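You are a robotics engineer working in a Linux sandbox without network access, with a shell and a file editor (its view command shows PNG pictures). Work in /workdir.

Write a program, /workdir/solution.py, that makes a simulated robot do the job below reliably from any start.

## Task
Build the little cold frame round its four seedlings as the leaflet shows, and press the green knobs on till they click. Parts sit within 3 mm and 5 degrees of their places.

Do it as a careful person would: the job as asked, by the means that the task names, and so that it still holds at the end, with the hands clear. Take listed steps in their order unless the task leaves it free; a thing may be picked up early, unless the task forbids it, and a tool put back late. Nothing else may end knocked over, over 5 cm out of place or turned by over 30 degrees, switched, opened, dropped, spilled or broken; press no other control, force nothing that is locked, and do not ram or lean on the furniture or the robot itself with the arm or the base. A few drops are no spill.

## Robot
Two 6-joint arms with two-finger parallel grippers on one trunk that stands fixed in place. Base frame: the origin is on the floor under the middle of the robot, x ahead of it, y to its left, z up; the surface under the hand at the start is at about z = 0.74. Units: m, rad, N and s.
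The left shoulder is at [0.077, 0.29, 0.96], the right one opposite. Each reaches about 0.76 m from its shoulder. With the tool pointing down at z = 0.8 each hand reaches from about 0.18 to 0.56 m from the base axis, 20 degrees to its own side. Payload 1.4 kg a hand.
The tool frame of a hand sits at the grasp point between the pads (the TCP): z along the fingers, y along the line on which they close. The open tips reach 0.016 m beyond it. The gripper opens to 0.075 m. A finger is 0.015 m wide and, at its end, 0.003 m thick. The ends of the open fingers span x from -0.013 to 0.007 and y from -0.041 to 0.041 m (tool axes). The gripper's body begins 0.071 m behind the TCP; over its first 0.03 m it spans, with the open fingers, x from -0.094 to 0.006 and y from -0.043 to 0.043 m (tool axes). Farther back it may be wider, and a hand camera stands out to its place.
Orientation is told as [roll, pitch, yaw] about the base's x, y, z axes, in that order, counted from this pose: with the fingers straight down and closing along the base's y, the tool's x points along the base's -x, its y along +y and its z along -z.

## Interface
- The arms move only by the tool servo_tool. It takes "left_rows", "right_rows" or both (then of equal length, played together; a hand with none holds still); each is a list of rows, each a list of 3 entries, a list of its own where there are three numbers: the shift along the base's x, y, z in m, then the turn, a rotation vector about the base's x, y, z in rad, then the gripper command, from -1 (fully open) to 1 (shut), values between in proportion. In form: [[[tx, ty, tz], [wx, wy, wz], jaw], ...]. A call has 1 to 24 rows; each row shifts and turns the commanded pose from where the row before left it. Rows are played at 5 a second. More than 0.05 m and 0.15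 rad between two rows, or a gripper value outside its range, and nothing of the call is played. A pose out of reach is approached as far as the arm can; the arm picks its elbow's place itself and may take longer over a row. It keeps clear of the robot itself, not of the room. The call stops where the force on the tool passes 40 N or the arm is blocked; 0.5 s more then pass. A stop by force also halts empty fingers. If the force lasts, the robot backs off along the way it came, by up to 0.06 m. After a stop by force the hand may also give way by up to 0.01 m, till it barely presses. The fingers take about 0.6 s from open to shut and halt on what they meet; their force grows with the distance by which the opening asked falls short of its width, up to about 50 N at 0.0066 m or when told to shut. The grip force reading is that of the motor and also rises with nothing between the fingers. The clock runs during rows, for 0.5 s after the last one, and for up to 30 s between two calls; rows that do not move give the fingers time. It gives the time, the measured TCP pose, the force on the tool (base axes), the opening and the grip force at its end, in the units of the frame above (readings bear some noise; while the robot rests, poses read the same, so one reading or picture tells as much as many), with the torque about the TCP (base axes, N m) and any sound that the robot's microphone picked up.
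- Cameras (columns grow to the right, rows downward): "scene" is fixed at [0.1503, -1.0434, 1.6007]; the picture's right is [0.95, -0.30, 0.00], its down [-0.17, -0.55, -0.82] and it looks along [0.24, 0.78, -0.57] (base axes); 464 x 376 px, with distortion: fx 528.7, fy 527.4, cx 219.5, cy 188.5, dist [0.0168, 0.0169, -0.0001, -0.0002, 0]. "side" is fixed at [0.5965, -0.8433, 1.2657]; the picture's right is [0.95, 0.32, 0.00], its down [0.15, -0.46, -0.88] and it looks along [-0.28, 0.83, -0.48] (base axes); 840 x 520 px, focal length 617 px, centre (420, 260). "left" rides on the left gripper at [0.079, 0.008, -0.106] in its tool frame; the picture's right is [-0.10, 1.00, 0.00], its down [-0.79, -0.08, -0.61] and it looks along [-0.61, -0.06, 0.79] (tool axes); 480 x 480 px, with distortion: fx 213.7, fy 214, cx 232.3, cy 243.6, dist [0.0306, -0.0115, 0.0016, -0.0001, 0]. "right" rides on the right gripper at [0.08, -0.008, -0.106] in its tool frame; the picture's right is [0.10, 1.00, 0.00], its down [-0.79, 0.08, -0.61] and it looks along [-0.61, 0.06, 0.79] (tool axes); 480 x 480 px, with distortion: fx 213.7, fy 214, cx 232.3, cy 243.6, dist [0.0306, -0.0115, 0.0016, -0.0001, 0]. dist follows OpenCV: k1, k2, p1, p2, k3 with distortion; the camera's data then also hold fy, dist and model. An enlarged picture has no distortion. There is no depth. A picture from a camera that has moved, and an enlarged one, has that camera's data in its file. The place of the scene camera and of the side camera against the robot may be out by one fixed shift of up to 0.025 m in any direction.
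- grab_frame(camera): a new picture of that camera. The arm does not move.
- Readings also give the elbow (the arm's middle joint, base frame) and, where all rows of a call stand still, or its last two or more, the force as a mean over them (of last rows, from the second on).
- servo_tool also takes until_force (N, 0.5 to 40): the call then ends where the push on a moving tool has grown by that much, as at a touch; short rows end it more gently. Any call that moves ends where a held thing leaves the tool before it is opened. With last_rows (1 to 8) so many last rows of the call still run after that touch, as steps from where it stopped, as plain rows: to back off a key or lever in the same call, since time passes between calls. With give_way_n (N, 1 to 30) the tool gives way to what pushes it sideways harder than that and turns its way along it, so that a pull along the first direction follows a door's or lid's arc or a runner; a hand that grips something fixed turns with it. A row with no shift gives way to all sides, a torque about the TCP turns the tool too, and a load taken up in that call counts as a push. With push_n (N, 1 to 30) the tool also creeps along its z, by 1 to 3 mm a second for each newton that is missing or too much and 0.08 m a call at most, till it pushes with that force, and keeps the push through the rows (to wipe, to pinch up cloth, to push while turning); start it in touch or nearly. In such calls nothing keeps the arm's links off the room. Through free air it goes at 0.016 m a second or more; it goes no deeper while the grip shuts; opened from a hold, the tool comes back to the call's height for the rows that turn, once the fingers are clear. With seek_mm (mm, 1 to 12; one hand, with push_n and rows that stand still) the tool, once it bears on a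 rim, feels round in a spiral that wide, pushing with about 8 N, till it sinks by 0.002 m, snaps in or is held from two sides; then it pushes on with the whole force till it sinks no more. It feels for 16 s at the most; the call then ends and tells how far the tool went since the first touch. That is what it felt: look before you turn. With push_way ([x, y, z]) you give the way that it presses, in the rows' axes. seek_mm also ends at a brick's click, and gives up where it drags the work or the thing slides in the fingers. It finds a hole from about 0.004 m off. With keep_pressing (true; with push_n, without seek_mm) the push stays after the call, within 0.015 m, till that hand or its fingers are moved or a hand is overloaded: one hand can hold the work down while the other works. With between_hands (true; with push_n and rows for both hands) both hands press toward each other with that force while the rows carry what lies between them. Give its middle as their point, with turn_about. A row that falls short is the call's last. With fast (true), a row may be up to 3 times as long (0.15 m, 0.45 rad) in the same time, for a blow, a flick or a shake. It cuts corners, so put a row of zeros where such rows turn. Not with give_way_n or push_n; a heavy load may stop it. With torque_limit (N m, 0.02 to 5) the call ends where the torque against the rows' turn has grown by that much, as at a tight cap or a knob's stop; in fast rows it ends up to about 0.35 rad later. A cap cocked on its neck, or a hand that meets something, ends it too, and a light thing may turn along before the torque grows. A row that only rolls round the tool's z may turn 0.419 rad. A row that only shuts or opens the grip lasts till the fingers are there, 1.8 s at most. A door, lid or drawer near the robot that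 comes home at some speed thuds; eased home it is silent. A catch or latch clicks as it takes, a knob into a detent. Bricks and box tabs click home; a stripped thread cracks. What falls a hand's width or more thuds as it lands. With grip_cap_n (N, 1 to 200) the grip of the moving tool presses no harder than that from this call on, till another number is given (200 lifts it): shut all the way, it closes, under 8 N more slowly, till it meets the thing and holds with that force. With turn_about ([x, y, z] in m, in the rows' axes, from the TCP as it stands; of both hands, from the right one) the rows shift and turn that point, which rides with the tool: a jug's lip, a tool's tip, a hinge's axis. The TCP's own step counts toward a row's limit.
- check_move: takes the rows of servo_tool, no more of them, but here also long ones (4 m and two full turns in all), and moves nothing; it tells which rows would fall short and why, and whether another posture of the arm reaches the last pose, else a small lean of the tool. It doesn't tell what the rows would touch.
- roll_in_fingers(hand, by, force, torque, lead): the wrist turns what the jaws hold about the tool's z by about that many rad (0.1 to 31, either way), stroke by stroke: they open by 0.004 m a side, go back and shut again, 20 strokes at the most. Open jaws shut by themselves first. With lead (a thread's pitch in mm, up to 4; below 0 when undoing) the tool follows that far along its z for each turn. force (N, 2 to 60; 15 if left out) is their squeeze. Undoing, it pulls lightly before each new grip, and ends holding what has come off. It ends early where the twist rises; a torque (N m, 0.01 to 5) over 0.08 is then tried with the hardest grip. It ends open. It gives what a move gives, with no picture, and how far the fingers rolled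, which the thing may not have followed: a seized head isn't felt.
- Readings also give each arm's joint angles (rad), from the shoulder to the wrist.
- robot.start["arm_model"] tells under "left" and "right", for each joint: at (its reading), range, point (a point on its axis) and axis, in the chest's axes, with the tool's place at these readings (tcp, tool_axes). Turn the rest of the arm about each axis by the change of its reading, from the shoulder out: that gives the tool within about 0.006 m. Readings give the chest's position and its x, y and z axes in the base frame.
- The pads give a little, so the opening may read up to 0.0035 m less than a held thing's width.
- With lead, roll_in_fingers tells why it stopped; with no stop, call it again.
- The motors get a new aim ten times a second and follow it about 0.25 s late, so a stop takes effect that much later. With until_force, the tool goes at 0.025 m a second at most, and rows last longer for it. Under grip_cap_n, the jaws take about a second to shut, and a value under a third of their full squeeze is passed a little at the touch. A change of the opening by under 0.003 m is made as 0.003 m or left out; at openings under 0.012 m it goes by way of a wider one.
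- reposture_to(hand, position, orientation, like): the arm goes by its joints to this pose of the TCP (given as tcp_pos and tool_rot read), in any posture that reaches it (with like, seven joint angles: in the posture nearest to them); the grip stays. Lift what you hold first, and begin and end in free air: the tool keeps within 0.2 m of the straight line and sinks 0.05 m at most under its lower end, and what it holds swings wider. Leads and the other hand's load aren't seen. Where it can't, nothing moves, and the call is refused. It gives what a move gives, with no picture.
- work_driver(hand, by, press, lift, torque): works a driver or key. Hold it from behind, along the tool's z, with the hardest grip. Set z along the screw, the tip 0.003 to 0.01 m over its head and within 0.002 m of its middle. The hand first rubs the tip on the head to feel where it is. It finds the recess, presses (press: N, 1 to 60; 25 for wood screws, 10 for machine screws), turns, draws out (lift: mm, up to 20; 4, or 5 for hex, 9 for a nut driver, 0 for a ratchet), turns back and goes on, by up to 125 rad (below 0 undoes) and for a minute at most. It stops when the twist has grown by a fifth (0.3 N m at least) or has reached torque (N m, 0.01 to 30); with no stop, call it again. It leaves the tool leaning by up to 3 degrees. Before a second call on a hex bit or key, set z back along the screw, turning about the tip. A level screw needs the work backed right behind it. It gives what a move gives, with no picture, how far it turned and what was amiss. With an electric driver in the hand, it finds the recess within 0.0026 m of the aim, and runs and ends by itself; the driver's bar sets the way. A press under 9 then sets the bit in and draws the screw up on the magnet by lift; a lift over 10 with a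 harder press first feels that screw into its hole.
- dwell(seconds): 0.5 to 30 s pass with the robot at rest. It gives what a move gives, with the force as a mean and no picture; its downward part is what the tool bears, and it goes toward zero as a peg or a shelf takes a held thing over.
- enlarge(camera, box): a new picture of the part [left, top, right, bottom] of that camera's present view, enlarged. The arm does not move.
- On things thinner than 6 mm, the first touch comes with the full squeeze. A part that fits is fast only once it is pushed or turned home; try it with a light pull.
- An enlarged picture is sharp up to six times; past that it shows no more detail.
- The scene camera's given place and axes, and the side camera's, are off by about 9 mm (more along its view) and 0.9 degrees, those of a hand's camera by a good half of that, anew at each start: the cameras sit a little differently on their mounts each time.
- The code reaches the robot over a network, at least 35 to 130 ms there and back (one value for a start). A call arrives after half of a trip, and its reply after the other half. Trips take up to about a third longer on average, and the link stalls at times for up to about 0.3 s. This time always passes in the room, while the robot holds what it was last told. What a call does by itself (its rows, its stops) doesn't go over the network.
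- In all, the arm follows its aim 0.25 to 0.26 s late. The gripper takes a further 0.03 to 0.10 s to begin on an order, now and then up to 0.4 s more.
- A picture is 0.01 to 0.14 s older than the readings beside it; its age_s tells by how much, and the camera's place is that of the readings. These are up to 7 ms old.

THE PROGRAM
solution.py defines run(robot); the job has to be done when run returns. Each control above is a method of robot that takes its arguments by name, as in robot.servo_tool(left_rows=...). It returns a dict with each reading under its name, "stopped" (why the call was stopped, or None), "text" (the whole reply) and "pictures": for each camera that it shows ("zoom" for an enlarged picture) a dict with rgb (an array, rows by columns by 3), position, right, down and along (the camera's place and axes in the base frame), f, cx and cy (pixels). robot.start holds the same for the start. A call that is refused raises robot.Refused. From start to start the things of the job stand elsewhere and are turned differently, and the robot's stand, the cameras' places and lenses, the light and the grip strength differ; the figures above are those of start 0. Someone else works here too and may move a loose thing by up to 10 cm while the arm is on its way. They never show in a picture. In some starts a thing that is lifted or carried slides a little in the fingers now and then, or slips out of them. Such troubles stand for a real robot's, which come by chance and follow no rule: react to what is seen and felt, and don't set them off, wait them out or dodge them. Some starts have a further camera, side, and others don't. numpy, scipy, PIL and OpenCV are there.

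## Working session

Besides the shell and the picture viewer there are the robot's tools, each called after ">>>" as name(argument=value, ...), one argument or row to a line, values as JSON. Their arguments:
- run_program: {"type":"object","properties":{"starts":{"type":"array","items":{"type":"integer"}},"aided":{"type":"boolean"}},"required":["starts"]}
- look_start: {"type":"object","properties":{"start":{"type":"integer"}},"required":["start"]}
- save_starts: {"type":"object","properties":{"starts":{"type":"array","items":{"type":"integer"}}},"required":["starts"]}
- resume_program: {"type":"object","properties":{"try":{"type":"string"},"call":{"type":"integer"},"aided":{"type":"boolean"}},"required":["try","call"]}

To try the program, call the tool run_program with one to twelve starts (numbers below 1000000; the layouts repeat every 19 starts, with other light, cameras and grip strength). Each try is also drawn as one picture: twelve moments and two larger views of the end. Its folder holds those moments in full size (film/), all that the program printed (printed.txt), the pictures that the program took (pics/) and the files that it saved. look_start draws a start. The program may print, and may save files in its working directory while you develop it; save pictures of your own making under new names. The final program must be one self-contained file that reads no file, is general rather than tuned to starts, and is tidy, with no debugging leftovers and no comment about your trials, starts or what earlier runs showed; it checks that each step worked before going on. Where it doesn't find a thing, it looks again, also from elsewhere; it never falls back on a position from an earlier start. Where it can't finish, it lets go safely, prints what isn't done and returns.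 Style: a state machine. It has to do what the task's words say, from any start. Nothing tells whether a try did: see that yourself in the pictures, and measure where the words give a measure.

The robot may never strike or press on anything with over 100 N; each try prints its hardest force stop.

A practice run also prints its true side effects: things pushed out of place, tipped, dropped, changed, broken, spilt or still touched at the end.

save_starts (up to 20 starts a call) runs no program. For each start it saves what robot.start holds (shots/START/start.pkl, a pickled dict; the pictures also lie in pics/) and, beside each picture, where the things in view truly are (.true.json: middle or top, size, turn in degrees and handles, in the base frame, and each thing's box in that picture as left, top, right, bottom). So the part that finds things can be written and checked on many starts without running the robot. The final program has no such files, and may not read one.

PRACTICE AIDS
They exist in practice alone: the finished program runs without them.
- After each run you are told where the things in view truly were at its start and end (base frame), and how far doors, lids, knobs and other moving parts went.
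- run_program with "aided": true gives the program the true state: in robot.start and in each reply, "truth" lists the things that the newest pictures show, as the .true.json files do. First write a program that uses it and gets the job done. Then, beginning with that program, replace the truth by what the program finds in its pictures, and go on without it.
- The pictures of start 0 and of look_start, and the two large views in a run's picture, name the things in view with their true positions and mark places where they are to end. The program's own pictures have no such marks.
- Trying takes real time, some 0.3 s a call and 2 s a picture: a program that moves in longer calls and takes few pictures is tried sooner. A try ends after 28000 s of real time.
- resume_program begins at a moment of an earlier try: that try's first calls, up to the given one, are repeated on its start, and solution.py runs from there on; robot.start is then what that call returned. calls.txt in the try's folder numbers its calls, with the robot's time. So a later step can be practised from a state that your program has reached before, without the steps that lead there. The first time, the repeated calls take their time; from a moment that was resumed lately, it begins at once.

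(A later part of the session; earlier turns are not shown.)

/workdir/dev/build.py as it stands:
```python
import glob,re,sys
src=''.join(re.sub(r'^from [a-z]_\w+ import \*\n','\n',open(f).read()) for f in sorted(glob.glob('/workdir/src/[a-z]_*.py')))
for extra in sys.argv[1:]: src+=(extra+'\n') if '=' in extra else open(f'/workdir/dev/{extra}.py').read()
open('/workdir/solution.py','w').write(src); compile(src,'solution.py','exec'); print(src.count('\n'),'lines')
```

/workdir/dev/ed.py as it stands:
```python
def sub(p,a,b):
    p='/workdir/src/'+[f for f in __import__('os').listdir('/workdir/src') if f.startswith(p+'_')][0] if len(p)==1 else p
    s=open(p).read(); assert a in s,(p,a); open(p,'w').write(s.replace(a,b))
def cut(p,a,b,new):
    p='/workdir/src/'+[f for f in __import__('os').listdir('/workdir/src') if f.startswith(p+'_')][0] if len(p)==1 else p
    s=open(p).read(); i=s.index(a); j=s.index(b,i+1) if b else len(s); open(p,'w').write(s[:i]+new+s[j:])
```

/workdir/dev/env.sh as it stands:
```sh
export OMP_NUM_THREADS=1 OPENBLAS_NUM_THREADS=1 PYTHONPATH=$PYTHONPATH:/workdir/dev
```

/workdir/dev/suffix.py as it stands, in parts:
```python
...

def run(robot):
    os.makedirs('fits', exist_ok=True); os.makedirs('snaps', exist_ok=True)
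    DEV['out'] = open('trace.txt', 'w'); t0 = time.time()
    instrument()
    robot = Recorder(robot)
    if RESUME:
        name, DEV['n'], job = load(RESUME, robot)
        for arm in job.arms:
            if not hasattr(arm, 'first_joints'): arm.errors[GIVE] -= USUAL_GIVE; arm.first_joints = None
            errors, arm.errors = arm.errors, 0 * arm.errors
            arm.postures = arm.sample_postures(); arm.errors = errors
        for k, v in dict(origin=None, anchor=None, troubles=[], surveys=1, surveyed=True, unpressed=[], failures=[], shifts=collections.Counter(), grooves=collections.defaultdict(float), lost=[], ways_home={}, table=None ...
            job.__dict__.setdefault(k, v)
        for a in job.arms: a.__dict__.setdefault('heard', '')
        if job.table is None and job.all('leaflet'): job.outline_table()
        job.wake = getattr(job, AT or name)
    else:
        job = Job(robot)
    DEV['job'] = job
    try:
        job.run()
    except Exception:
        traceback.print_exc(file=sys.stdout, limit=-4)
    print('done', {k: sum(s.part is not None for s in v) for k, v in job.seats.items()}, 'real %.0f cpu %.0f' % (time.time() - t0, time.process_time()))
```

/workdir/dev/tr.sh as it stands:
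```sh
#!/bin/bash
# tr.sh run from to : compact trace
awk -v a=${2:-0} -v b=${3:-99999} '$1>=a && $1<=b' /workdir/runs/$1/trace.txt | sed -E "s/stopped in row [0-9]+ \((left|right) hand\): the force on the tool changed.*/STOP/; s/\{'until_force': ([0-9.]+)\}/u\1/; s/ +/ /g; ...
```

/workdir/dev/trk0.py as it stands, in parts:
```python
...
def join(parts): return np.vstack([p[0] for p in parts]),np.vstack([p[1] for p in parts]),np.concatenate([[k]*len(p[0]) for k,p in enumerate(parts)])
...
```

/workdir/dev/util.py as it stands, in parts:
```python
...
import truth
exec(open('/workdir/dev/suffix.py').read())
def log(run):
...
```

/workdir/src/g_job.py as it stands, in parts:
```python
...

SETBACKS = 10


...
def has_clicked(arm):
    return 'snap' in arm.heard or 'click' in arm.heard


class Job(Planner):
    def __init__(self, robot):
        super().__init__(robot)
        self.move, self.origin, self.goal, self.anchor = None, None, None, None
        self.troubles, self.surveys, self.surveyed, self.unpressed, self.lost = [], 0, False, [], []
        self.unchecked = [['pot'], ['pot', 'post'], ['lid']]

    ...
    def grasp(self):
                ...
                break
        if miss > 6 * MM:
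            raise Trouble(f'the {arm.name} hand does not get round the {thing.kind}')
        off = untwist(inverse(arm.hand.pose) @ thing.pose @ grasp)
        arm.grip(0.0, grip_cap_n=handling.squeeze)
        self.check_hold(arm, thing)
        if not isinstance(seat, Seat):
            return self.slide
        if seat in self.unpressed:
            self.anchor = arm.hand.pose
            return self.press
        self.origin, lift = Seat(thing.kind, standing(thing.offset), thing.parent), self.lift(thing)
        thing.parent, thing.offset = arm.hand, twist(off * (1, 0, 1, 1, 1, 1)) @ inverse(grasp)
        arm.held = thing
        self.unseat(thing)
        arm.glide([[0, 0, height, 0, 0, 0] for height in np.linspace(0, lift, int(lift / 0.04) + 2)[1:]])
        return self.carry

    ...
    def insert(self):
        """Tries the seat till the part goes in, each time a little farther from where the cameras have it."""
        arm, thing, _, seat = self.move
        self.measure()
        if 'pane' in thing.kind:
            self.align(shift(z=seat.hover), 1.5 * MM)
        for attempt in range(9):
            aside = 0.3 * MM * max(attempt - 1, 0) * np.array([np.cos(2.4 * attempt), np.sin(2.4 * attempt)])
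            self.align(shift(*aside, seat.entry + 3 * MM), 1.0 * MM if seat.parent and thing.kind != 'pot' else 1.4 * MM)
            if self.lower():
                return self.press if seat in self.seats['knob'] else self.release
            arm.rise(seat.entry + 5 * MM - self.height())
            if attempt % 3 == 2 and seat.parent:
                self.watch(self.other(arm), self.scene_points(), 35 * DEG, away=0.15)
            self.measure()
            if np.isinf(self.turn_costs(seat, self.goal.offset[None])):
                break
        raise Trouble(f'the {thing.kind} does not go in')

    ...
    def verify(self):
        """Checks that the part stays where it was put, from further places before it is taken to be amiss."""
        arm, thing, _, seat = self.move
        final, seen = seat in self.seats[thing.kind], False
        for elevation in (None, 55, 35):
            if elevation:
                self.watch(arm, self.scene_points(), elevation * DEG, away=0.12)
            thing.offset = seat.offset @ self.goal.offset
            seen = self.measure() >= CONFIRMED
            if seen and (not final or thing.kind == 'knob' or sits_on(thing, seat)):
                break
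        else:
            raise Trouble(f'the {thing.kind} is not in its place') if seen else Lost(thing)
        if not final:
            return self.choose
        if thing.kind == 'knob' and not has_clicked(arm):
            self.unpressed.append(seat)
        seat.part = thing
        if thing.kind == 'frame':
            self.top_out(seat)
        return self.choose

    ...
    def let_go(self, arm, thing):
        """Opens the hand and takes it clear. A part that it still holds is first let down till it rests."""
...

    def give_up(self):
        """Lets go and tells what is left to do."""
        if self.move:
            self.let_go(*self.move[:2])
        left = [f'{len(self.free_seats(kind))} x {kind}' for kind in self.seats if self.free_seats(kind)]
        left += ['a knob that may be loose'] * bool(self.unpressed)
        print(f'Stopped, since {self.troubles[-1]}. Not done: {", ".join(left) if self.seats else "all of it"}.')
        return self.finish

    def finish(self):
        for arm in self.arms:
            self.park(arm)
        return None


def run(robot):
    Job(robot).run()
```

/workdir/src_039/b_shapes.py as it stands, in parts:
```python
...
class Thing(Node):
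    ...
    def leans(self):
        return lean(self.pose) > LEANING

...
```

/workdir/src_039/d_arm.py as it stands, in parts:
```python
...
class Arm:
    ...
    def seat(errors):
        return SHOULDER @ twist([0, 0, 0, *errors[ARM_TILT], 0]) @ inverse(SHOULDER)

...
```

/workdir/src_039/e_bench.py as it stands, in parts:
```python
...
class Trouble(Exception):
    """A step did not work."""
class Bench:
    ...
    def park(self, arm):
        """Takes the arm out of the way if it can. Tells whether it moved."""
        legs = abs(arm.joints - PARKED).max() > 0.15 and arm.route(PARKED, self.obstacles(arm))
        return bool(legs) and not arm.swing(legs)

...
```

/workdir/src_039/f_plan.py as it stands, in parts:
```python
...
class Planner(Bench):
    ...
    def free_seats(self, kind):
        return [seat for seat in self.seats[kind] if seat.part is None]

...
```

```bash
cd /workdir; cat src/d_arm.py
```

```text
from c_vision import *

# ----------------------------------------------------------------------------
# The arms: kinematics, solids and motion.
# ----------------------------------------------------------------------------

UPPER_ARM, FOREARM, WRIST, ELBOW_BEND = 0.264, 0.2522, 0.0739, 0.2402
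FINGER_TIP = shift(0.044, 0, 0.1664)
LOWER = np.array([-2.583, -1.536, 0.035, -1.536, 0.035, -2.059])
UPPER = np.array([3.019, 2.059, 3.054, 1.536, 3.107, 2.059])
DOWN = turn('y', np.pi)
SHOULDER = shift(z=0.96)
OPEN = 0.075
STIFFNESS = np.array([300, 330, 400, 23, 23, 15])

FINGER_SECTIONS = [((-8, 7), 3, 16), ((-23, 8), 5, -2), ((-40, 10), 8, -20), ((-58, 11), 14, -35),
                   ((-92, 13), 18, -49), ((-92, 13), 18, -62)]
FINGER = Shape([np.vstack([grid(x, (0, y), [z]) for x, y, z in pair]) for pair in zip(FINGER_SECTIONS, FINGER_SECTIONS[1:])], spacing=7)
FINGER_EDGES = Shape([block(1, 1, (-61, -60))],
                     [line((5.95, 2.88, 13), (5.9, 5.6, -2), ANY, 1), line((3, 0, 14.2), (-4, 0, 14.2), ANY, 1),
                      line((-7.14, 0, 12), (-17.8, 0, 0), ANY, 1), line((4.55, 1.2, 16), (4.55, 1.9, 16), ANY, 0.15)])
PALM = Shape([block((-94, 12), 48, (-95, -53)), drum((-190, 31), (-95, 31), x=-44), block((-14, 70), 12, (-112, -100)),
              carry(shift(79, 0, -106) @ turn('y', -0.66), block(12, 20, 12))], spacing=14)
HAND_CORNERS = np.vstack(FINGER.solids + PALM.solids)
HAND_CORNERS = HAND_CORNERS[ConvexHull(HAND_CORNERS).vertices]
LINKS = [Shape([block(40, 40, (-40, 300))], spacing=40), Shape([block(42, 36, (-30, 280))], spacing=25),
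         Shape([block((-92, 36), 36, (-30, 108))], spacing=20)]


def chain(side, joints):
    """Poses of the upper arm, the forearm, the wrist and the tool. The side is 1 on the right and -1 on the left."""
    q = np.moveaxis(joints, -1, 0)
    upper = shift(0.06, -0.3 * side) @ SHOULDER @ turn('z', side * q[0]) @ shift(0.02) @ turn('y', q[1])
    fore = upper @ shift(z=UPPER_ARM) @ turn('y', q[2] - ELBOW_BEND)
    wrist = fore @ shift(z=FOREARM) @ turn('y', q[3] + ELBOW_BEND)
    return upper, fore, wrist, wrist @ shift(z=WRIST) @ turn('x', side * (q[4] - np.pi / 2)) @ turn('z', side * q[5]) @ FINGER_TIP


def solve(side, tool):
    """Joint angles for a pose of the tool, and by how much the arm could stretch farther."""
    hand = inverse(shift(0.06, -0.3 * side) @ SHOULDER) @ tool @ inverse(FINGER_TIP)
    swing = np.arctan2(hand[..., 1, 3], hand[..., 0, 3])
    hand = turn('z', -swing) @ hand
    sway, pitch = -np.arcsin(hand[..., 1, 2].clip(-1, 1)), np.arctan2(hand[..., 0, 2], hand[..., 2, 2]) % (2 * np.pi)
    roll = heading(turn('x', -sway) @ turn('y', -pitch) @ hand)
    out, up = hand[..., 0, 3] - 0.02 - WRIST * np.sin(pitch), hand[..., 2, 3] - WRIST * np.cos(pitch)
    span = np.hypot(out, up)
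    elbow = np.arccos(((span ** 2 - UPPER_ARM ** 2 - FOREARM ** 2) / (2 * UPPER_ARM * FOREARM)).clip(-1, 1))
    lift = np.arctan2(out, up) - np.arctan2(FOREARM * np.sin(elbow), UPPER_ARM + FOREARM * np.cos(elbow))
    joints = [side * swing, lift, elbow + ELBOW_BEND, pitch - lift - elbow - ELBOW_BEND, side * sway + np.pi / 2, side * roll]
    return np.stack(joints, -1), UPPER_ARM + FOREARM - span


def hand_pose(point, bearing, tilt):
    """The tool at the point, leaning from the vertical so that the fingers point toward the bearing."""
    return shift(*np.moveaxis(np.asarray(point), -1, 0)) @ turn('z', bearing) @ turn('y', -tilt) @ DOWN


def finger_poses(opening):
    return shift(y=opening / 2), shift(y=-opening / 2) @ np.diag([1.0, -1.0, 1.0, 1.0])


STAND = Thing('stand', np.eye(4), shape=Shape([block((-170, 167), 440, (810, 862)), block((-75, 0), 40, (860, 1600)),
                                               block((10, 110), (250, 350), (860, 1000)),
                                               block((10, 110), (-350, -250), (860, 1000))], spacing=200))

# What the readings leave out: joint offsets, the joints' give under the hand's weight, the seat of the
# camera, a steady shift of the hand, and the tilt of the arm's mount.
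OFFSETS, GIVE, CAMERA_SEAT, HAND_SHIFT, ARM_TILT = slice(0, 6), slice(6, 10), slice(10, 16), slice(16, 19), slice(19, 21)
ERROR_SIZES = np.array([0.02, 0.02, 0.02, 0.05, 0.025, 0.035] + [0.012, 0.012, 0.02, 0.04] + [0.004, 0.004, 0.009] + [0.008] * 3
                       + [0.015, 0.007, 0.01] + [0.01, 0.01])
USUAL_GIVE = np.array([0.018, 0.004, 0.03, 0.07])
ELBOW_PLAY = 0.13


def shifted(side, joints, step):
    """The joints with the hand shifted by a small step. A nearly stretched elbow follows only part of the way."""
    moved = solve(side, shift(*step) @ chain(side, joints)[3])[0]
    bending = (moved - joints)[..., 2:3]
    return moved + (bending - bending.clip(-ELBOW_PLAY, ELBOW_PLAY)) * (0, 0.5, -1, 0.5, 0, 0)


def levers(side, joints):
    """How far the hand's weight hangs out from each of the four joints that bear it."""
    upper, fore, wrist, tool = chain(side, joints)
    weight = (tool @ shift(-0.04, 0, -0.1))[..., :3, 3]
    pivots = [(upper, 1), (fore, 1), (wrist, 1), (wrist @ shift(z=WRIST), 0)]
    return np.stack([np.cross(pose[..., :3, axis], weight - pose[..., :3, 3])[..., 2] * (-1 if axis else -side)
                     for pose, axis in pivots], -1)


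class Arm:
    """One arm. Joints and poses are the true ones, as far as the calibration knows, unless named as read.

    The hand is a node at the tool, made anew after each move; views and the held thing ride on it.
    """

    def __init__(self, robot, name):
        self.robot, self.name, self.side = robot, name, 1 if name == 'right' else -1
        self.reading, self.errors = robot.start, np.zeros(len(ERROR_SIZES))
        self.lens = {key: robot.start['pictures'][name][key] for key in ('f', 'cx', 'cy')}
        self.size = robot.start['pictures'][name]['rgb'].shape[0]
        self.first_joints = self.read_joints()
        self.given_mount = inverse(chain(self.side, self.first_joints)[3]) @ camera_pose(robot.start['pictures'][name])
        self.opening, self.table_colour, self.held, self.heard = self.read('width'), None, None, ''
        self.postures = self.sample_postures()
        self.renew_hand()

    def read(self, key):
        return self.reading[f'{self.name}_{key}']

    def read_joints(self):
        return np.delete(self.read('joint angles'), 2)

    def bend(self, joints, errors):
        sag = levers(self.side, joints) * (USUAL_GIVE + errors[GIVE])
        return errors[OFFSETS] + np.insert(sag, [0, 4], 0, axis=-1)

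    def true_joints(self, read_joints, errors):
        joints = shifted(self.side, read_joints, errors[HAND_SHIFT])
        return joints + self.bend(joints, errors)

    @staticmethod
    def seat(errors):
        return SHOULDER @ twist([0, 0, 0, *errors[ARM_TILT], 0]) @ inverse(SHOULDER)

    def tool_at(self, read_joints, errors):
        return self.seat(errors) @ chain(self.side, self.true_joints(read_joints, errors))[3]

    def mount_at(self, errors):
        return self.given_mount @ twist(errors[CAMERA_SEAT])

    @property
    def joints(self):
        return self.true_joints(self.read_joints(), self.errors)

    @property
    def mount(self):
        return self.mount_at(self.errors)

    def renew_hand(self):
        self.hand = Node(self.frames(self.joints)[3])
        if self.held:
            self.held.parent = self.hand

    def frames(self, joints):
        return [self.seat(self.errors) @ pose for pose in chain(self.side, joints)]

    def as_read(self, joints):
        return shifted(self.side, joints - self.bend(joints - self.errors[OFFSETS], self.errors), -self.errors[HAND_SHIFT])

    def slack(self, joints):
        """The least angle left to a joint's stop or to the stretched elbow."""
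        aims = np.stack([self.as_read(joints), joints - self.errors[OFFSETS]])
        return np.minimum(np.minimum(aims - LOWER, UPPER - aims).min(-1), (aims[..., 2] - ELBOW_BEND) / 2 - 0.08).min(0)

    def posture(self, tool):
        """Joints for a pose of the tool, and their slack, which is below 0 where the pose is out of reach."""
        joints, spare = solve(self.side, inverse(self.seat(self.errors)) @ tool)
        return joints, np.where(spare > 0, self.slack(joints), spare - 0.1)

    def sample_postures(self):
        """A stock of postures over the table to choose viewpoints from."""
        draw = np.random.default_rng(0).uniform((-1.2, 0.18, 0.83, -2.1, -0.3, -0.6), (1.4, 0.6, 1.16, 2.1, 0.9, 0.6), (40000, 6))
        swing, radius, height, bearing, tilt, sway = draw.T
        swing = swing * self.side
        points = np.stack([0.06 + radius * np.cos(swing), radius * np.sin(swing) - 0.3 * self.side, height], 1)
        joints, slack = self.posture(hand_pose(points, swing + bearing, tilt) @ turn('x', sway))
        return joints[(slack > 0.12) & (joints[:, 2] > 0.85) & (points[:, 0] > 0.22) & (abs(points[:, 1]) < 0.5)]

    def cameras(self, postures):
        return self.frames(postures)[3] @ self.mount

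    def in_sight(self, postures, points):
        """For each posture and point: whether the camera has it clear of the fingers, and how far away it is."""
        cameras = self.cameras(postures)
        pixels = project(self.lens, cameras, points)[0] / self.size
        limit = np.clip(0.42 + 0.9 * (abs(pixels[..., 0] - 0.5) - 0.15), 0.42, 0.6)
        shown = (abs(pixels[..., 0] - 0.5) < 0.46) & (pixels[..., 1] > 0.04) & (pixels[..., 1] < limit)
        return shown, norm(points - cameras[:, None, :3, 3])

    def parts(self, joints=None, opening=None):
        """The fingers, the palm and the links, as things."""
        *links, tool = self.frames(self.joints if joints is None else joints)
        fingers = finger_poses(max(self.read('width'), self.opening) if opening is None else opening)
        return ([Thing('finger', tool @ pose, shape=FINGER) for pose in fingers] + [Thing('palm', tool, shape=PALM)]
                + [Thing('link', pose, shape=shape) for pose, shape in zip(links, LINKS)])

    def servo(self, rows, **options):
        try:
            self.reading = self.robot.servo_tool(**{f'{self.name}_rows': rows}, **options)
        except self.robot.Refused as refusal:
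            return str(refusal)
        self.heard += str(self.reading.get('heard') or '')
        self.renew_hand()
        return self.reading['stopped']

    def play(self, steps, speed=1.0, **options):
        """Plays steps of the commanded pose. Tells why the arm stopped, if it did."""
        jaw = float(np.clip(1 - 2 * self.opening / OPEN, -1, 1))
        rows = []
        for step in steps:
            count = int(max(norm(step[:3]) / 0.049, norm(step[3:]) / 0.147) / speed) + 1
            rows += [[(step[:3] / count).tolist(), (step[3:] / count).tolist(), jaw]] * count
        for first in range(0, len(rows), 24):
            stop = self.servo(rows[first:first + 24], **options)
            if stop:
                return stop
        return None

    def steps_through(self, postures):
        poses = chain(self.side, self.as_read(np.vstack([self.joints, postures])))[3]
        return step_between(poses[:-1], poses[1:])

    def swing(self, legs):
        """Straight moves of the joints from posture to posture, with a short rest between them."""
        stations, postures = [self.joints, *legs], []
        for start, end in zip(stations, stations[1:]):
            path = np.linspace(start, end, 200)
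            steps = self.steps_through(path)[1:]
            rows = np.cumsum(np.maximum(norm(steps[:, :3]) / 0.044, norm(steps[:, 3:]) / 0.132))
            cuts = np.searchsorted(rows, np.linspace(0, rows[-1], int(rows[-1]) + 2)[1:-1])
            postures += [*path[cuts + 1], end, end]
        return self.play(self.steps_through(postures[:-1]))

    def glide(self, steps, **options):
        """Straight moves of the hand; each step counts from where it is now."""
        return self.play(self.steps_through(self.posture(stepped(self.frames(self.joints)[3], steps))[0]), 0.6, **options)

    def bring(self, tool, **options):
        """Takes the hand to a pose near by, sideways before downward, and nudges it till the readings show it there."""
        step = step_between(self.hand.pose, tool)
        goal = stepped(self.frames(self.joints)[3], step)
        stop = self.glide([step * (1, 1, 0, 1, 1, 1), step] if step[2] < -0.01 else [step], **options)
        for _ in range(3):
            step = step_between(self.hand.pose, goal)
            if stop or norm(step * (1, 1, 0.3, 0.06, 0.06, 0.06)) < 0.7 * MM:
                break
            stop = self.glide([step * (0.7, 0.7, 0.4, 0.7, 0.7, 0.7)], **options)
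        return stop

    def rise(self, height, **options):
        return self.glide([[0, 0, height, 0, 0, 0]], **options)

    def load(self):
        return self.read('wrist_force')[2]

    def bear(self, force, anchor):
        """Presses straight down with about this force and keeps the hand over the anchor pose.

        Each joint is led by as much as it will give; else the soft wrist would swerve and drag the work along.
        """
        tool = self.frames(self.joints)[3]
        lifts = (self.frames(self.joints + 1e-4 * np.eye(6))[3][:, 2, 3] - tool[2, 3]) / 1e-4
        lead = np.clip(self.load() - force, -6, 12) * lifts / STIFFNESS
        over = stepped(tool, step_between(tool, anchor) * (0.6, 0.6, 0, 0.6, 0.6, 0.6))
        return self.play([*self.steps_through([self.posture(over)[0] + lead]), *np.zeros((2, 6))], 0.15)

    def snap(self, points, margin):
        """A picture without distortion from the hand's camera, enlarged to the points and a margin in pixels."""
        low, high = np.zeros(2), np.full(2, float(self.size))
        if points is not None:
            pixels = project(self.lens, self.hand.pose @ self.mount, points)[0].clip(0, self.size)
            half = np.clip(np.ptp(pixels, axis=0).max() / 2 + margin, 50, self.size / 2)
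            middle = np.clip((pixels.min(0) + pixels.max(0)) / 2, half, self.size - half)
            low, high = middle - half, middle + half
        return self.robot.enlarge(camera=self.name, box=[int(v) for v in (*low, *high)])['pictures']['zoom']

    def grip(self, opening, **options):
        self.opening = opening
        self.play(np.zeros((1, 6)), **options)

    def room(self, joints, obstacles, table=True):
        """How far the hand, the wrist, the forearm and the held thing keep from the obstacles."""
        parts = self.parts(joints)
        if self.held:
            parts.append(Thing(self.held.kind, parts[2].pose @ self.held.offset))
        return clearance(parts[:3] + parts[4:], obstacles, table)

    def route(self, goal, obstacles, margin=0.015):
        """The shortest chain of straight joint moves to the goal that keeps clear, or None."""
        ends, weights = np.stack([self.joints, goal]), np.array([3, 3, 2, 1.3, 1, 0.7])
        tight = self.room(ends, obstacles)

        def tilt(path):
            return lean(self.frames(path)[3] @ self.held.offset) if self.held else np.zeros(1)

        def clear(path):
            away = norm(self.frames(path)[3][:, None, :3, 3] - self.frames(ends)[3][:, :3, 3])
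            needed = np.minimum((tight - 0.002 + 0.2 * (away - 0.015).clip(0, None)).min(1), margin)
            return (self.room(path, obstacles) >= needed) & (tilt(path) < max(25 * DEG, 1.5 * tilt(ends).max()))

        def passable(start, end):
            count = int(norm((end - start) * weights) / 0.1) + 3
            path = np.linspace(start, end, count)
            return all(clear(path[k::4]).all() for k in (2, 0, 1, 3) if k < count)

        if passable(*ends):
            return [goal]
        random = np.random.default_rng(0)
        lifts = np.array([[0.02], [0.06], [0.12]])
        lifted = np.vstack([*self.posture(shift(z=lifts) @ self.frames(ends)[3])[0], *(ends - lifts[..., None] * (0, 2, 0, 0, 0, 0))])
        for scatter in (0.06, 0.15, 0.3):
            blend = random.uniform(-0.3, 1.3, (150, 1)).clip(0, 1)
            nodes = ends[0] + blend * (ends[1] - ends[0]) + random.normal(0, scatter, (150, 6)) / weights * 2
            nodes[:, 1:3] -= random.uniform(0, 0.25 + scatter, (150, 2)) * (1, 0.5)
            nodes = np.vstack([lifted, nodes])
            nodes = nodes[self.slack(nodes) > 0.02]
            nodes = np.vstack([ends, nodes[clear(nodes)][:60]])
            lengths, checked = norm((nodes[:, None] - nodes) * weights) + 0.5, {(0, 1): False}
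            lengths[0, 1] = np.inf
            while len(checked) < 250:
                before = dijkstra(lengths, indices=0, return_predecessors=True)[1]
                order = [1]
                while order[0] > 0:
                    order.insert(0, before[order[0]])
                if order[0] < 0:
                    break
                for leg in zip(order, order[1:]):
                    if leg not in checked:
                        checked[leg] = passable(*nodes[list(leg)])
                    if not checked[leg]:
                        lengths[leg] = np.inf
                        break
                else:
                    return list(nodes[order[1:]])
        return None
```

```bash
cd /workdir; grep -n "LEANING" src/b_shapes.py src/a_geometry.py; grep -n "def leans" -A3 src/b_shapes.py; W=170 bash dev/tr.sh 039_start75 800 850 | head -70
```

```text
src/b_shapes.py:244:STANDING, LEANING = np.eye(4), 8 * DEG
src/b_shapes.py:279:        return lean(self.pose) > LEANING
278:    def leans(self):
279-        return lean(self.pose) > LEANING
280-
281-    def corners(self):
800 fit 221 sight knob [0.63] hand 1.3/0.2 knob 0.6/0.0
801 l 1 rows {'grip_cap_n': 200} at [584.5, 256.4, 761.8] F [1.0, 0.6, 2.3] w 19.9 g 58.0 
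802 STATE carry
803 fit 222 carry knob [0.71] knob 1.2/1.2
806 STATE insert
808 fit 223 measure knob [0.61 0.76 0.79 0.75 0. 0.15 0.68 0. 0.73] frame 0.5/0.0 hand 0.7/0.4 hand 0.7/0.4 knob 0.8/2.2
808 off [-1.17 1.04 35.61] [-1.69 -2.12 -0.37] miss 1.6
809 l 2 rows u10 at [403.2, 64.5, 910.1] F [0.5, 0.7, 1.1] w 19.9 g 57.9 
810 l 1 rows u10 at [403.5, 65.4, 909.0] F [0.1, -0.1, 0.0] w 19.9 g 58.0 
811 l 1 rows u10 at [403.5, 65.3, 908.9] F [-0.2, 0.4, 1.0] w 19.9 g 57.7 
812 l 1 rows u10 at [404.0, 64.5, 907.8] F [-1.3, 0.8, -0.2] w 19.9 g 57.6 
814 fit 224 measure knob [0.56 0.78 0.79 0.77 0. 0.13 0.7 0. 0.74] frame 0.1/0.1 hand 0.7/0.3 hand 0.2/0.1 knob 0.3/1.3
814 off [ 0.42 -0.85 14.75] [-0.66 -1.12 -0.12] miss 1.0
815 l 1 rows u8 at [405.4, 63.0, 901.1] F [-0.8, 0.4, 3.7] w 19.9 g 58.3 
816 l 1 rows u8 at [411.4, 60.3, 897.6] F [-1.2, 1.1, 1.1] w 19.9 g 57.7 STOP
818 fit 225 measure knob [0.44 0.7 0.86 0.53 0. 0.13 0.69 0. 0.66] frame 1.6/0.7 hand 1.5/0.6 hand 0.9/0.2 knob 0.6/0.7
818 JUMP 226 measure knob [0.67 0.64 0.86 0.59 0. 0.1 0.65 0. 0.64] 5.7/22.5 [411.22 58.47 875.4 ] [ 0.27 -0.18 0.94]
818 off [ 0.82 -0.99 4.91] [10.77 16.25 -0.56] miss 1.3
818 STATE press
819 l 5 rows {} at [407.9, 61.4, 896.7] F [-0.1, -0.3, 4.7] w 19.9 g 58.2 
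820 l 4 rows {} at [406.5, 62.6, 896.2] F [-1.2, 0.5, 7.5] w 19.9 g 57.8 
821 l 4 rows {} at [405.5, 62.7, 895.1] F [-0.5, -0.1, 16.8] w 19.9 g 58.1 
822 l 3 rows {} at [406.0, 63.8, 894.0] F [0.7, 0.7, 19.5] w 19.9 g 58.1 
823 l 4 rows {} at [404.2, 63.5, 891.8] F [-0.7, 0.7, 20.9] w 19.9 g 57.9 
824 l 4 rows {} at [403.4, 65.2, 887.6] F [-1.3, 0.1, 24.8] w 19.9 g 57.3 
825 l 3 rows {} at [403.5, 64.6, 885.8] F [-1.8, 1.6, 27.1] w 19.9 g 58.0 
826 l 4 rows {} at [402.9, 65.8, 881.9] F [-1.3, 0.2, 27.9] w 19.9 g 57.9 
827 l 4 rows {} at [403.9, 63.1, 880.5] F [-1.8, 1.2, 35.0] w 19.9 g 58.2 
828 l 3 rows {} at [404.7, 63.8, 880.5] F [-0.3, 0.8, 35.0] w 19.9 g 58.0 
829 l 5 rows {} at [404.5, 64.1, 885.0] F [-0.9, 0.0, 22.5] w 19.9 g 58.1 
830 l 5 rows {} at [405.3, 64.3, 889.6] F [0.4, -0.5, 13.2] w 19.9 g 58.1 
831 l 5 rows {} at [402.8, 64.9, 892.4] F [0.7, 0.4, 2.5] w 19.9 g 57.8 
831 TROUBLE the knob does not click
831 STATE recover
832 l 1 rows {} at [402.6, 65.0, 892.4] F [1.6, 0.3, 3.7] w 19.9 g 58.2 
833 STATE carry
834 fit 227 carry knob [0.62] knob 5.0/9.9
835 STATE insert
836 fit 228 measure knob [0.75] knob 1.1/1.2
836 off [-0.83 -0.43 75.08] [-0.58 -1.25 -0.46] miss 0.9
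837 l 4 rows u10 at [562.0, 332.2, 757.0] F [0.2, 0.1, 0.2] w 19.9 g 58.3 
838 l 1 rows u10 at [562.4, 332.2, 756.8] F [-0.9, -0.6, 0.0] w 19.9 g 58.6 
839 l 1 rows u10 at [563.6, 332.8, 758.2] F [2.3, 0.6, -0.3] w 19.9 g 58.7 
840 l 1 rows u10 at [562.9, 332.6, 757.8] F [1.8, 0.7, 0.7] w 19.9 g 57.1 
841 fit 229 measure knob [0.58] knob 0.9/1.0
841 off [ 0.94 -1.73 1.39] [ 0.41 1.09 -0.1 ] miss 2.0
842 l 1 rows u10 at [559.4, 333.8, 757.3] F [2.2, -0.5, -0.4] w 19.9 g 58.0 
843 l 1 rows u10 at [560.3, 334.3, 757.8] F [1.3, 0.0, -1.0] w 19.9 g 57.9 
844 l 1 rows u10 at [561.9, 334.6, 758.6] F [-0.5, 0.0, 0.0] w 19.9 g 57.9 
845 l 1 rows u10 at [562.1, 333.5, 759.4] F [-0.3, 0.0, -0.1] w 19.9 g 58.0 
846 fit 230 measure knob [0.59] knob 0.7/0.7
846 off [0.25 0.33 3.64] [-0.32 -0.77 -0.1 ] miss 0.4
847 l 1 rows u8 at [562.1, 333.8, 755.2] F [0.4, -0.2, 0.8] w 19.9 g 58.3 
848 fit 231 measure knob [0.64] knob 0.8/0.8
848 off [ 0.69 -0.12 -0.74] [-0.3 0.1 -0.07] miss 0.7
848 STATE release
849 l 1 rows {} at [562.7, 333.3, 754.8] F [-1.0, 0.2, 0.4] w 28.0 g 0.0 
850 STATE verify
```

```bash
cd /workdir/dev; . ./env.sh; cat > /tmp/e.py <<'EOF'
from ed import *
sub('g', '''        if seat in self.unpressed:
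            self.unpressed.remove(seat)
        elif not has_clicked(arm):
            raise Trouble('the knob does not click')
        return self.release
''', '''        if has_clicked(arm):
            self.clicked.add(seat)
            self.unpressed = [other for other in self.unpressed if other is not seat]
        elif seat in self.unpressed:
            self.unpressed.remove(seat)
            self.failures.append(self.move)
        return self.release
''')
sub('g', '''        if thing.kind == 'knob' and not has_clicked(arm):
            self.unpressed.append(seat)
''', '''        if thing.kind == 'knob' and seat not in self.clicked:
            self.unpressed += [seat] * PRESSES
''')
sub('g', "SETBACKS = 10\n", "SETBACKS, PRESSES = 10, 3\n")
sub('g', '''        self.troubles, self.surveys, self.surveyed, self.unpressed, self.lost = [], 0, False, [], []
''', '''        self.troubles, self.surveys, self.surveyed, self.lost = [], 0, False, []
        self.unpressed, self.clicked = [], set()
''')
sub('g', "return self.press if seat in self.seats['knob'] else self.release", "return self.press if seat in self.seats['knob'] and not thing.leans() else self.release")
cut('g', '    def give_up(self):', 'def run(robot):', '''    def give_up(self):
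        print(f'Stopped, since {self.troubles[-1]}.')
        if self.move:
            self.let_go(*self.move[:2])
        return self.finish

    def finish(self):
        """Takes the hands clear, and tells what is left to do."""
        for arm in self.arms:
            self.park(arm)
        left = [f'{len(self.free_seats(kind))} x {kind}' for kind in self.seats if self.free_seats(kind)]
        if self.unpressed or any(seat.part and seat not in self.clicked for seat in self.seats.get('knob', [])):
            left.append('a knob may be loose')
        if left or not self.seats:
            print(f'Not done: {", ".join(left) or "all of it"}.')
        return None


''')
sub('/workdir/dev/suffix.py', "lost=[], ways_home={}", "lost=[], clicked={s for s in job.seats.get('knob', []) if s.part}, ways_home={}")
EOF
cp /tmp/e.py ./_e.py; python _e.py; rm _e.py
python build.py suffix "STOP_AFTER=['knob']" "RESUME='/workdir/runs/039_start75/snaps/818.pkl'" "AT='release'"
```

```text
2446 lines
```

>>> resume_program(
  try="039_start75",
  call=818,
)

```text
start 75: the program ran to its end; ended at 1141 s after 4 calls; force stops 0; side effects: none; picture: runs/040_start75/film.png
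truly, at the start (base frame, m): frame base middle [0.443, 0.17, 0.751], turned -75.0 degrees; potted seedling middle [0.689, -0.199, 0.776], turned -45.0 degrees; potted seedling middle [0.427, -0.125, 0.776], turned -27.0 degrees; potted seedling middle [0.561, -0.296, 0.776], turned -134.0 degrees; potted seedling middle [0.339, -0.232, 0.776], turned 58.0 degrees; corner post middle [0.534, -0.02, 0.814], turned 175.0 degrees; corner post middle [0.529, -0.076, 0.814], turned 85.0 degrees; corner post middle [0.524, -0.132, 0.814], turned 175.0 degrees; corner post middle [0.52, -0.187, 0.814], turned 85.0 degrees; short pane middle [0.466, 0.423, 0.791], turned -83.0 degrees; short pane middle [0.505, 0.428, 0.791], turned -83.0 degrees; long pane middle [0.545, 0.432, 0.791], turned -83.0 degrees; long pane middle [0.585, 0.437, 0.791], turned -83.0 degrees; top frame middle [0.33, 0.438, 0.748], turned -91.0 degrees; frame lid middle [0.453, -0.293, 0.755], turned 1.0 degrees; frame lid middle [0.312, -0.101, 0.755], turned -158.0 degrees
truly, at the end (base frame, m): frame base middle [0.444, 0.17, 0.751], turned -75.0 degrees; potted seedling middle [0.483, 0.137, 0.788], turned 14.0 degrees; potted seedling middle [0.404, 0.202, 0.788], turned 18.0 degrees; potted seedling middle [0.425, 0.123, 0.788], turned -90.0 degrees; potted seedling middle [0.463, 0.217, 0.788], turned 133.0 degrees; corner post middle [0.531, 0.094, 0.814], turned 105.0 degrees; corner post middle [0.405, 0.061, 0.814], turned 14.0 degrees; corner post middle [0.357, 0.245, 0.814], turned -75.0 degrees; corner post middle [0.482, 0.278, 0.814], turned -166.0 degrees; short pane middle [0.468, 0.077, 0.807], turned -165.0 degrees; short pane middle [0.42, 0.262, 0.807], turned -165.0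 degrees; long pane middle [0.381, 0.153, 0.807], turned 105.0 degrees; long pane middle [0.506, 0.186, 0.807], turned 105.0 degrees; top frame middle [0.444, 0.169, 0.862], turned -75.0 degrees; frame lid middle [0.453, -0.293, 0.755], turned 1.0 degrees; frame lid middle [0.312, -0.101, 0.755], turned -158.0 degrees
done {'pot': 4, 'post': 4, 'short pane': 2, 'long pane': 2, 'frame': 1, 'knob': 4, 'lid': 0} real 8 cpu 4
```

```bash
cd /workdir; cat runs/040_start75/trace.txt | cut -c1-200; cd dev; . ./env.sh; python build.py suffix "RESUME='/workdir/runs/039_start75/snaps/818.pkl'" "AT='release'"
```

```text
 818    0.0 STATE release
 819 1139.2     l 1 rows {} at [410.3, 61.2, 897.7] F [-0.8, 1.1, 0.1] w 28.0 g 0.0  
 820 1140.2 STATE verify
 822 1140.2   fit 1 measure knob [0.6  0.84 0.81 0.74 0.   0.16 0.67 0.   0.71] frame 1.6/0.7 hand 0.6/0.2 hand 1.1/0.6 knob 1.1/2.8
 822 1140.2       off [ 0.26 -0.24  1.03] [-2.34 -1.58  0.  ] miss 0.4
 822 1140.2 STATE choose
2445 lines
```

>>> resume_program(
  try="039_start75",
  call=818,
)

```text
start 75: the program ran to its end; ended at 1277 s after 104 calls; force stops 0; side effects: none; picture: runs/041_start75/film.png
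truly, at the start (base frame, m): frame base middle [0.443, 0.17, 0.751], turned -75.0 degrees; potted seedling middle [0.689, -0.199, 0.776], turned -45.0 degrees; potted seedling middle [0.427, -0.125, 0.776], turned -27.0 degrees; potted seedling middle [0.561, -0.296, 0.776], turned -134.0 degrees; potted seedling middle [0.339, -0.232, 0.776], turned 58.0 degrees; corner post middle [0.534, -0.02, 0.814], turned 175.0 degrees; corner post middle [0.529, -0.076, 0.814], turned 85.0 degrees; corner post middle [0.524, -0.132, 0.814], turned 175.0 degrees; corner post middle [0.52, -0.187, 0.814], turned 85.0 degrees; short pane middle [0.466, 0.423, 0.791], turned -83.0 degrees; short pane middle [0.505, 0.428, 0.791], turned -83.0 degrees; long pane middle [0.545, 0.432, 0.791], turned -83.0 degrees; long pane middle [0.585, 0.437, 0.791], turned -83.0 degrees; top frame middle [0.33, 0.438, 0.748], turned -91.0 degrees; frame lid middle [0.453, -0.293, 0.755], turned 1.0 degrees; frame lid middle [0.312, -0.101, 0.755], turned -158.0 degrees
truly, at the end (base frame, m): frame base middle [0.444, 0.17, 0.751], turned -75.0 degrees; potted seedling middle [0.483, 0.137, 0.788], turned 14.0 degrees; potted seedling middle [0.404, 0.202, 0.788], turned 18.0 degrees; potted seedling middle [0.425, 0.123, 0.788], turned -90.0 degrees; potted seedling middle [0.463, 0.217, 0.788], turned 133.0 degrees; corner post middle [0.531, 0.094, 0.814], turned 105.0 degrees; corner post middle [0.404, 0.062, 0.814], turned 14.0 degrees; corner post middle [0.357, 0.245, 0.814], turned -76.0 degrees; corner post middle [0.483, 0.278, 0.814], turned -166.0 degrees; short pane middle [0.468, 0.078, 0.807], turned -165.0 degrees; short pane middle [0.42, 0.262, 0.807], turned -165.0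 degrees; long pane middle [0.381, 0.154, 0.807], turned 105.0 degrees; long pane middle [0.507, 0.186, 0.807], turned 105.0 degrees; top frame middle [0.444, 0.17, 0.862], turned -76.0 degrees; frame lid middle [0.454, 0.128, 0.88], turned 104.0 degrees; frame lid middle [0.432, 0.213, 0.88], turned -76.0 degrees
done {'pot': 4, 'post': 4, 'short pane': 2, 'long pane': 2, 'frame': 1, 'knob': 4, 'lid': 2} real 219 cpu 40
```

```bash
cd /workdir; W=170 bash dev/tr.sh 041_start75 818 860 | head -70
```

```text
818 STATE release
819 l 1 rows {} at [410.3, 61.0, 897.8] F [-1.2, 1.7, -0.2] w 28.0 g 0.1 
820 STATE verify
822 fit 1 measure knob [0.59 0.78 0.77 0.72 0. 0.16 0.64 0. 0.71] frame 1.6/0.7 hand 0.8/0.3 hand 0.7/0.5 knob 1.2/3.0
822 off [ 0.65 -0.62 0.83] [-2.21 -2. -0. ] miss 0.9
822 STATE choose
822 STATE grasp left knob [408.27 60.08 871.31] to [408. 61. 870.] tilt 20
825 fit 2 sight knob [0.56 0.89 0. 0.17 0. 0. 0. 0. 0. ] frame 0.9/0.2 hand 0.3/0.4 knob 0.5/1.4
826 l 4 rows u12 at [405.1, 64.8, 894.8] F [-0.9, -0.4, 0.8] w 38.1 g 0.1 
827 l 1 rows u12 at [404.2, 65.8, 891.4] F [0.5, -1.0, 0.1] w 38.1 g 0.0 
828 l 1 rows u12 at [405.9, 64.5, 893.2] F [-1.4, 1.0, -0.6] w 38.1 g 0.0 
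829 l 1 rows u12 at [405.7, 64.4, 893.4] F [0.2, -0.7, -0.2] w 38.1 g 0.0 
830 fit 3 sight knob [0.63 0.64 0. 0. 0. 0. 0. 0. 0. ] frame 1.1/0.1 hand 0.6/0.1 knob 0.4/0.2
831 l 1 rows {'grip_cap_n': 200} at [405.1, 64.4, 893.3] F [0.8, -1.8, 0.9] w 19.9 g 58.3 
831 STATE press
832 l 3 rows {} at [405.0, 65.2, 892.4] F [-1.1, 1.3, 1.7] w 19.9 g 57.9 
833 l 3 rows {} at [404.6, 64.9, 891.3] F [-0.9, 1.4, 7.3] w 19.9 g 57.4 
834 l 3 rows {} at [404.7, 65.1, 890.5] F [-1.2, 0.1, 12.7] w 19.9 g 57.8 
835 l 3 rows {} at [404.0, 64.2, 889.5] F [-0.9, 0.6, 18.4] w 19.9 g 58.2 
836 l 3 rows {} at [403.4, 64.4, 887.3] F [-1.2, 0.1, 22.9] w 19.9 g 57.9 [('heard', 'snap')]
837 l 5 rows {} at [404.7, 64.7, 889.5] F [0.2, -0.5, 11.3] w 19.9 g 57.8 
838 l 4 rows {} at [404.6, 64.2, 891.1] F [1.7, -1.1, 1.6] w 19.9 g 57.5 
838 STATE release
839 l 1 rows {} at [404.0, 63.3, 890.9] F [0.9, 0.0, 0.3] w 27.6 g 0.0 
840 STATE choose
840 STATE grasp left lid [ 313.79 -100.23 740. ] to [436. 213. 865.] tilt 20
842 fit 4 sight lid [0.81] hand 0.6/0.4 lid 0.7/0.2
843 l 3 rows u12 at [314.5, -98.2, 771.5] F [0.2, -0.7, 0.4] w 35.7 g 0.0 
844 l 1 rows u12 at [314.8, -97.4, 770.7] F [0.3, 0.3, 0.9] w 35.7 g 0.0 
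845 l 1 rows u12 at [314.3, -98.1, 770.7] F [-0.3, -0.9, 1.0] w 35.7 g 0.1 
846 l 1 rows u12 at [313.5, -96.2, 768.8] F [0.2, -0.7, -0.7] w 35.7 g 0.1 
847 fit 5 sight lid [0.67] hand 2.0/0.4 lid 0.2/0.1
848 l 1 rows u12 at [314.4, -98.3, 771.5] F [0.2, -0.7, -0.4] w 35.7 g 0.0 
849 l 1 rows u12 at [314.0, -98.6, 771.9] F [0.5, -1.3, -0.6] w 35.7 g 0.1 
850 fit 6 sight lid [0.7] hand 2.5/0.3 lid 0.2/0.0
851 l 1 rows {'grip_cap_n': 200} at [314.0, -98.6, 771.7] F [-0.9, -0.2, 0.3] w 18.9 g 57.9 
852 STATE carry
853 fit 7 carry lid [0.71] lid 0.3/0.4
855 STATE insert
857 fit 8 measure lid [0.71 0.4 0.8 0. 0.54 0.51 0.49 0.8 0.61 0.63] frame 0.3/0.4 hand 0.8/0.2 hand 0.6/0.3 lid 0.5/0.2
857 off [ 0.89 -0.07 42.89] [ 0.54 -0.11 0.15] miss 1.0
858 l 3 rows u10 at [429.8, 214.7, 899.9] F [-0.1, 0.5, 0.0] w 18.9 g 58.2 
859 l 1 rows u10 at [431.4, 213.3, 897.3] F [2.2, -0.9, -1.0] w 18.9 g 58.1 
860 l 1 rows u10 at [431.5, 213.2, 897.1] F [0.6, 0.8, -1.7] w 18.9 g 58.5 
```

```bash
cd /workdir/dev; . ./env.sh; python build.py suffix "RESUME='/workdir/runs/039_start75/snaps/818.pkl'"
```

```text
2444 lines
```

>>> resume_program(
  try="039_start75",
  call=818,
)

```text
start 75: the program ran to its end; ended at 1309 s after 110 calls; force stops 0; side effects: none; picture: runs/042_start75/film.png
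truly, at the start (base frame, m): frame base middle [0.443, 0.17, 0.751], turned -75.0 degrees; potted seedling middle [0.689, -0.199, 0.776], turned -45.0 degrees; potted seedling middle [0.427, -0.125, 0.776], turned -27.0 degrees; potted seedling middle [0.561, -0.296, 0.776], turned -134.0 degrees; potted seedling middle [0.339, -0.232, 0.776], turned 58.0 degrees; corner post middle [0.534, -0.02, 0.814], turned 175.0 degrees; corner post middle [0.529, -0.076, 0.814], turned 85.0 degrees; corner post middle [0.524, -0.132, 0.814], turned 175.0 degrees; corner post middle [0.52, -0.187, 0.814], turned 85.0 degrees; short pane middle [0.466, 0.423, 0.791], turned -83.0 degrees; short pane middle [0.505, 0.428, 0.791], turned -83.0 degrees; long pane middle [0.545, 0.432, 0.791], turned -83.0 degrees; long pane middle [0.585, 0.437, 0.791], turned -83.0 degrees; top frame middle [0.33, 0.438, 0.748], turned -91.0 degrees; frame lid middle [0.453, -0.293, 0.755], turned 1.0 degrees; frame lid middle [0.312, -0.101, 0.755], turned -158.0 degrees
truly, at the end (base frame, m): frame base middle [0.444, 0.17, 0.751], turned -75.0 degrees; potted seedling middle [0.483, 0.137, 0.788], turned 14.0 degrees; potted seedling middle [0.404, 0.202, 0.788], turned 18.0 degrees; potted seedling middle [0.425, 0.123, 0.788], turned -90.0 degrees; potted seedling middle [0.463, 0.217, 0.788], turned 133.0 degrees; corner post middle [0.53, 0.094, 0.814], turned 104.0 degrees; corner post middle [0.404, 0.062, 0.814], turned 14.0 degrees; corner post middle [0.357, 0.246, 0.814], turned -75.0 degrees; corner post middle [0.482, 0.278, 0.814], turned -166.0 degrees; short pane middle [0.467, 0.078, 0.807], turned -166.0 degrees; short pane middle [0.42, 0.262, 0.807], turned -165.0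 degrees; long pane middle [0.38, 0.154, 0.807], turned 104.0 degrees; long pane middle [0.506, 0.186, 0.807], turned 105.0 degrees; top frame middle [0.444, 0.17, 0.862], turned -76.0 degrees; frame lid middle [0.455, 0.127, 0.88], turned 104.0 degrees; frame lid middle [0.432, 0.214, 0.88], turned -76.0 degrees
done {'pot': 4, 'post': 4, 'short pane': 2, 'long pane': 2, 'frame': 1, 'knob': 4, 'lid': 2} real 305 cpu 58
```

```bash
cd /workdir; W=170 bash dev/tr.sh 042_start75 828 860 | head -50
```

```text
828 l 3 rows {} at [404.3, 64.2, 880.5] F [-1.6, 0.9, 34.2] w 19.9 g 57.8 
829 l 5 rows {} at [405.3, 63.7, 884.8] F [0.5, 0.7, 23.1] w 19.9 g 57.7 
830 l 5 rows {} at [404.4, 64.0, 889.6] F [0.5, -1.9, 12.0] w 19.9 g 57.5 
831 l 5 rows {} at [402.9, 65.7, 892.1] F [1.5, -0.8, 3.7] w 19.9 g 57.8 
832 l 3 rows {} at [401.5, 64.8, 892.7] F [2.1, -1.6, 1.2] w 19.9 g 58.5 
832 STATE release
833 l 1 rows {} at [393.7, 70.8, 889.3] F [-0.5, 0.5, 0.1] w 28.0 g 0.0 
834 STATE verify
836 fit 1 measure knob [0.67 0.83 0.78 0.76 0. 0.19 0.63 0. 0.66] frame 2.1/0.8 hand 1.7/0.3 hand 1.0/0.6 knob 1.2/1.6
836 off [-0.04 0.42 1.16] [-1.44 -0.65 -0. ] miss 0.4
836 STATE choose
836 STATE grasp left knob [406.74 60.86 871.64] to [407. 60. 870.] tilt 20
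839 fit 2 sight knob [0.61 0.89 0. 0.14 0. 0. 0. 0. 0. ] frame 0.5/0.0 hand 0.3/0.4 knob 0.3/1.0
840 l 4 rows u12 at [401.3, 65.7, 895.9] F [0.0, 0.1, 0.9] w 38.1 g 0.1 
841 l 1 rows u12 at [401.8, 65.4, 894.8] F [1.5, -0.9, 1.0] w 38.1 g 0.0 
842 l 1 rows u12 at [402.7, 65.3, 894.3] F [-0.1, 0.0, 0.3] w 38.1 g 0.1 
843 fit 3 sight knob [0.66 0.73 0. 0. 0. 0. 0. 0. 0. ] frame 0.2/0.2 hand 0.2/0.1 knob 0.6/0.2
844 l 1 rows {'grip_cap_n': 200} at [403.6, 64.8, 894.8] F [-1.2, 1.5, 0.0] w 19.9 g 58.1 
844 STATE press
845 l 3 rows {} at [402.9, 64.7, 893.6] F [0.9, -0.4, 6.0] w 19.9 g 57.8 
846 l 3 rows {} at [403.1, 65.3, 893.0] F [-0.3, 1.4, 10.3] w 19.9 g 58.0 
847 l 3 rows {} at [403.1, 64.6, 892.3] F [0.0, -0.4, 17.3] w 19.9 g 57.9 
848 l 3 rows {} at [403.6, 65.0, 891.9] F [-0.8, 0.3, 18.2] w 19.9 g 58.0 
849 l 3 rows {} at [403.2, 66.0, 889.4] F [-1.2, 0.5, 22.7] w 19.9 g 57.6 [('heard', 'snap')]
850 l 5 rows {} at [404.2, 65.5, 891.8] F [-0.2, 0.0, 12.4] w 19.9 g 58.3 
851 l 4 rows {} at [404.5, 63.8, 893.6] F [-1.7, 1.1, -1.1] w 19.9 g 57.6 
851 STATE release
852 l 1 rows {} at [404.1, 64.1, 894.1] F [-1.5, 1.9, -0.4] w 28.0 g 0.0 
853 STATE choose
853 STATE grasp left lid [ 313.79 -100.23 740. ] to [435. 212. 865.] tilt 20
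855 fit 4 sight lid [0.8] hand 1.5/0.5 lid 1.0/0.2
856 l 3 rows u12 at [315.5, -97.7, 771.3] F [0.1, -0.9, 0.6] w 36.0 g 0.0 
857 l 1 rows u12 at [314.9, -98.8, 771.3] F [-0.5, 0.8, -1.0] w 36.0 g 0.0 
858 l 1 rows u12 at [314.9, -98.9, 771.3] F [-0.5, 0.1, 1.0] w 36.0 g 0.1 
859 l 1 rows u12 at [313.1, -99.8, 771.4] F [-0.4, 1.3, 1.4] w 36.0 g 0.1 
860 fit 5 sight lid [0.7] hand 2.3/0.4 lid 1.3/0.1
```

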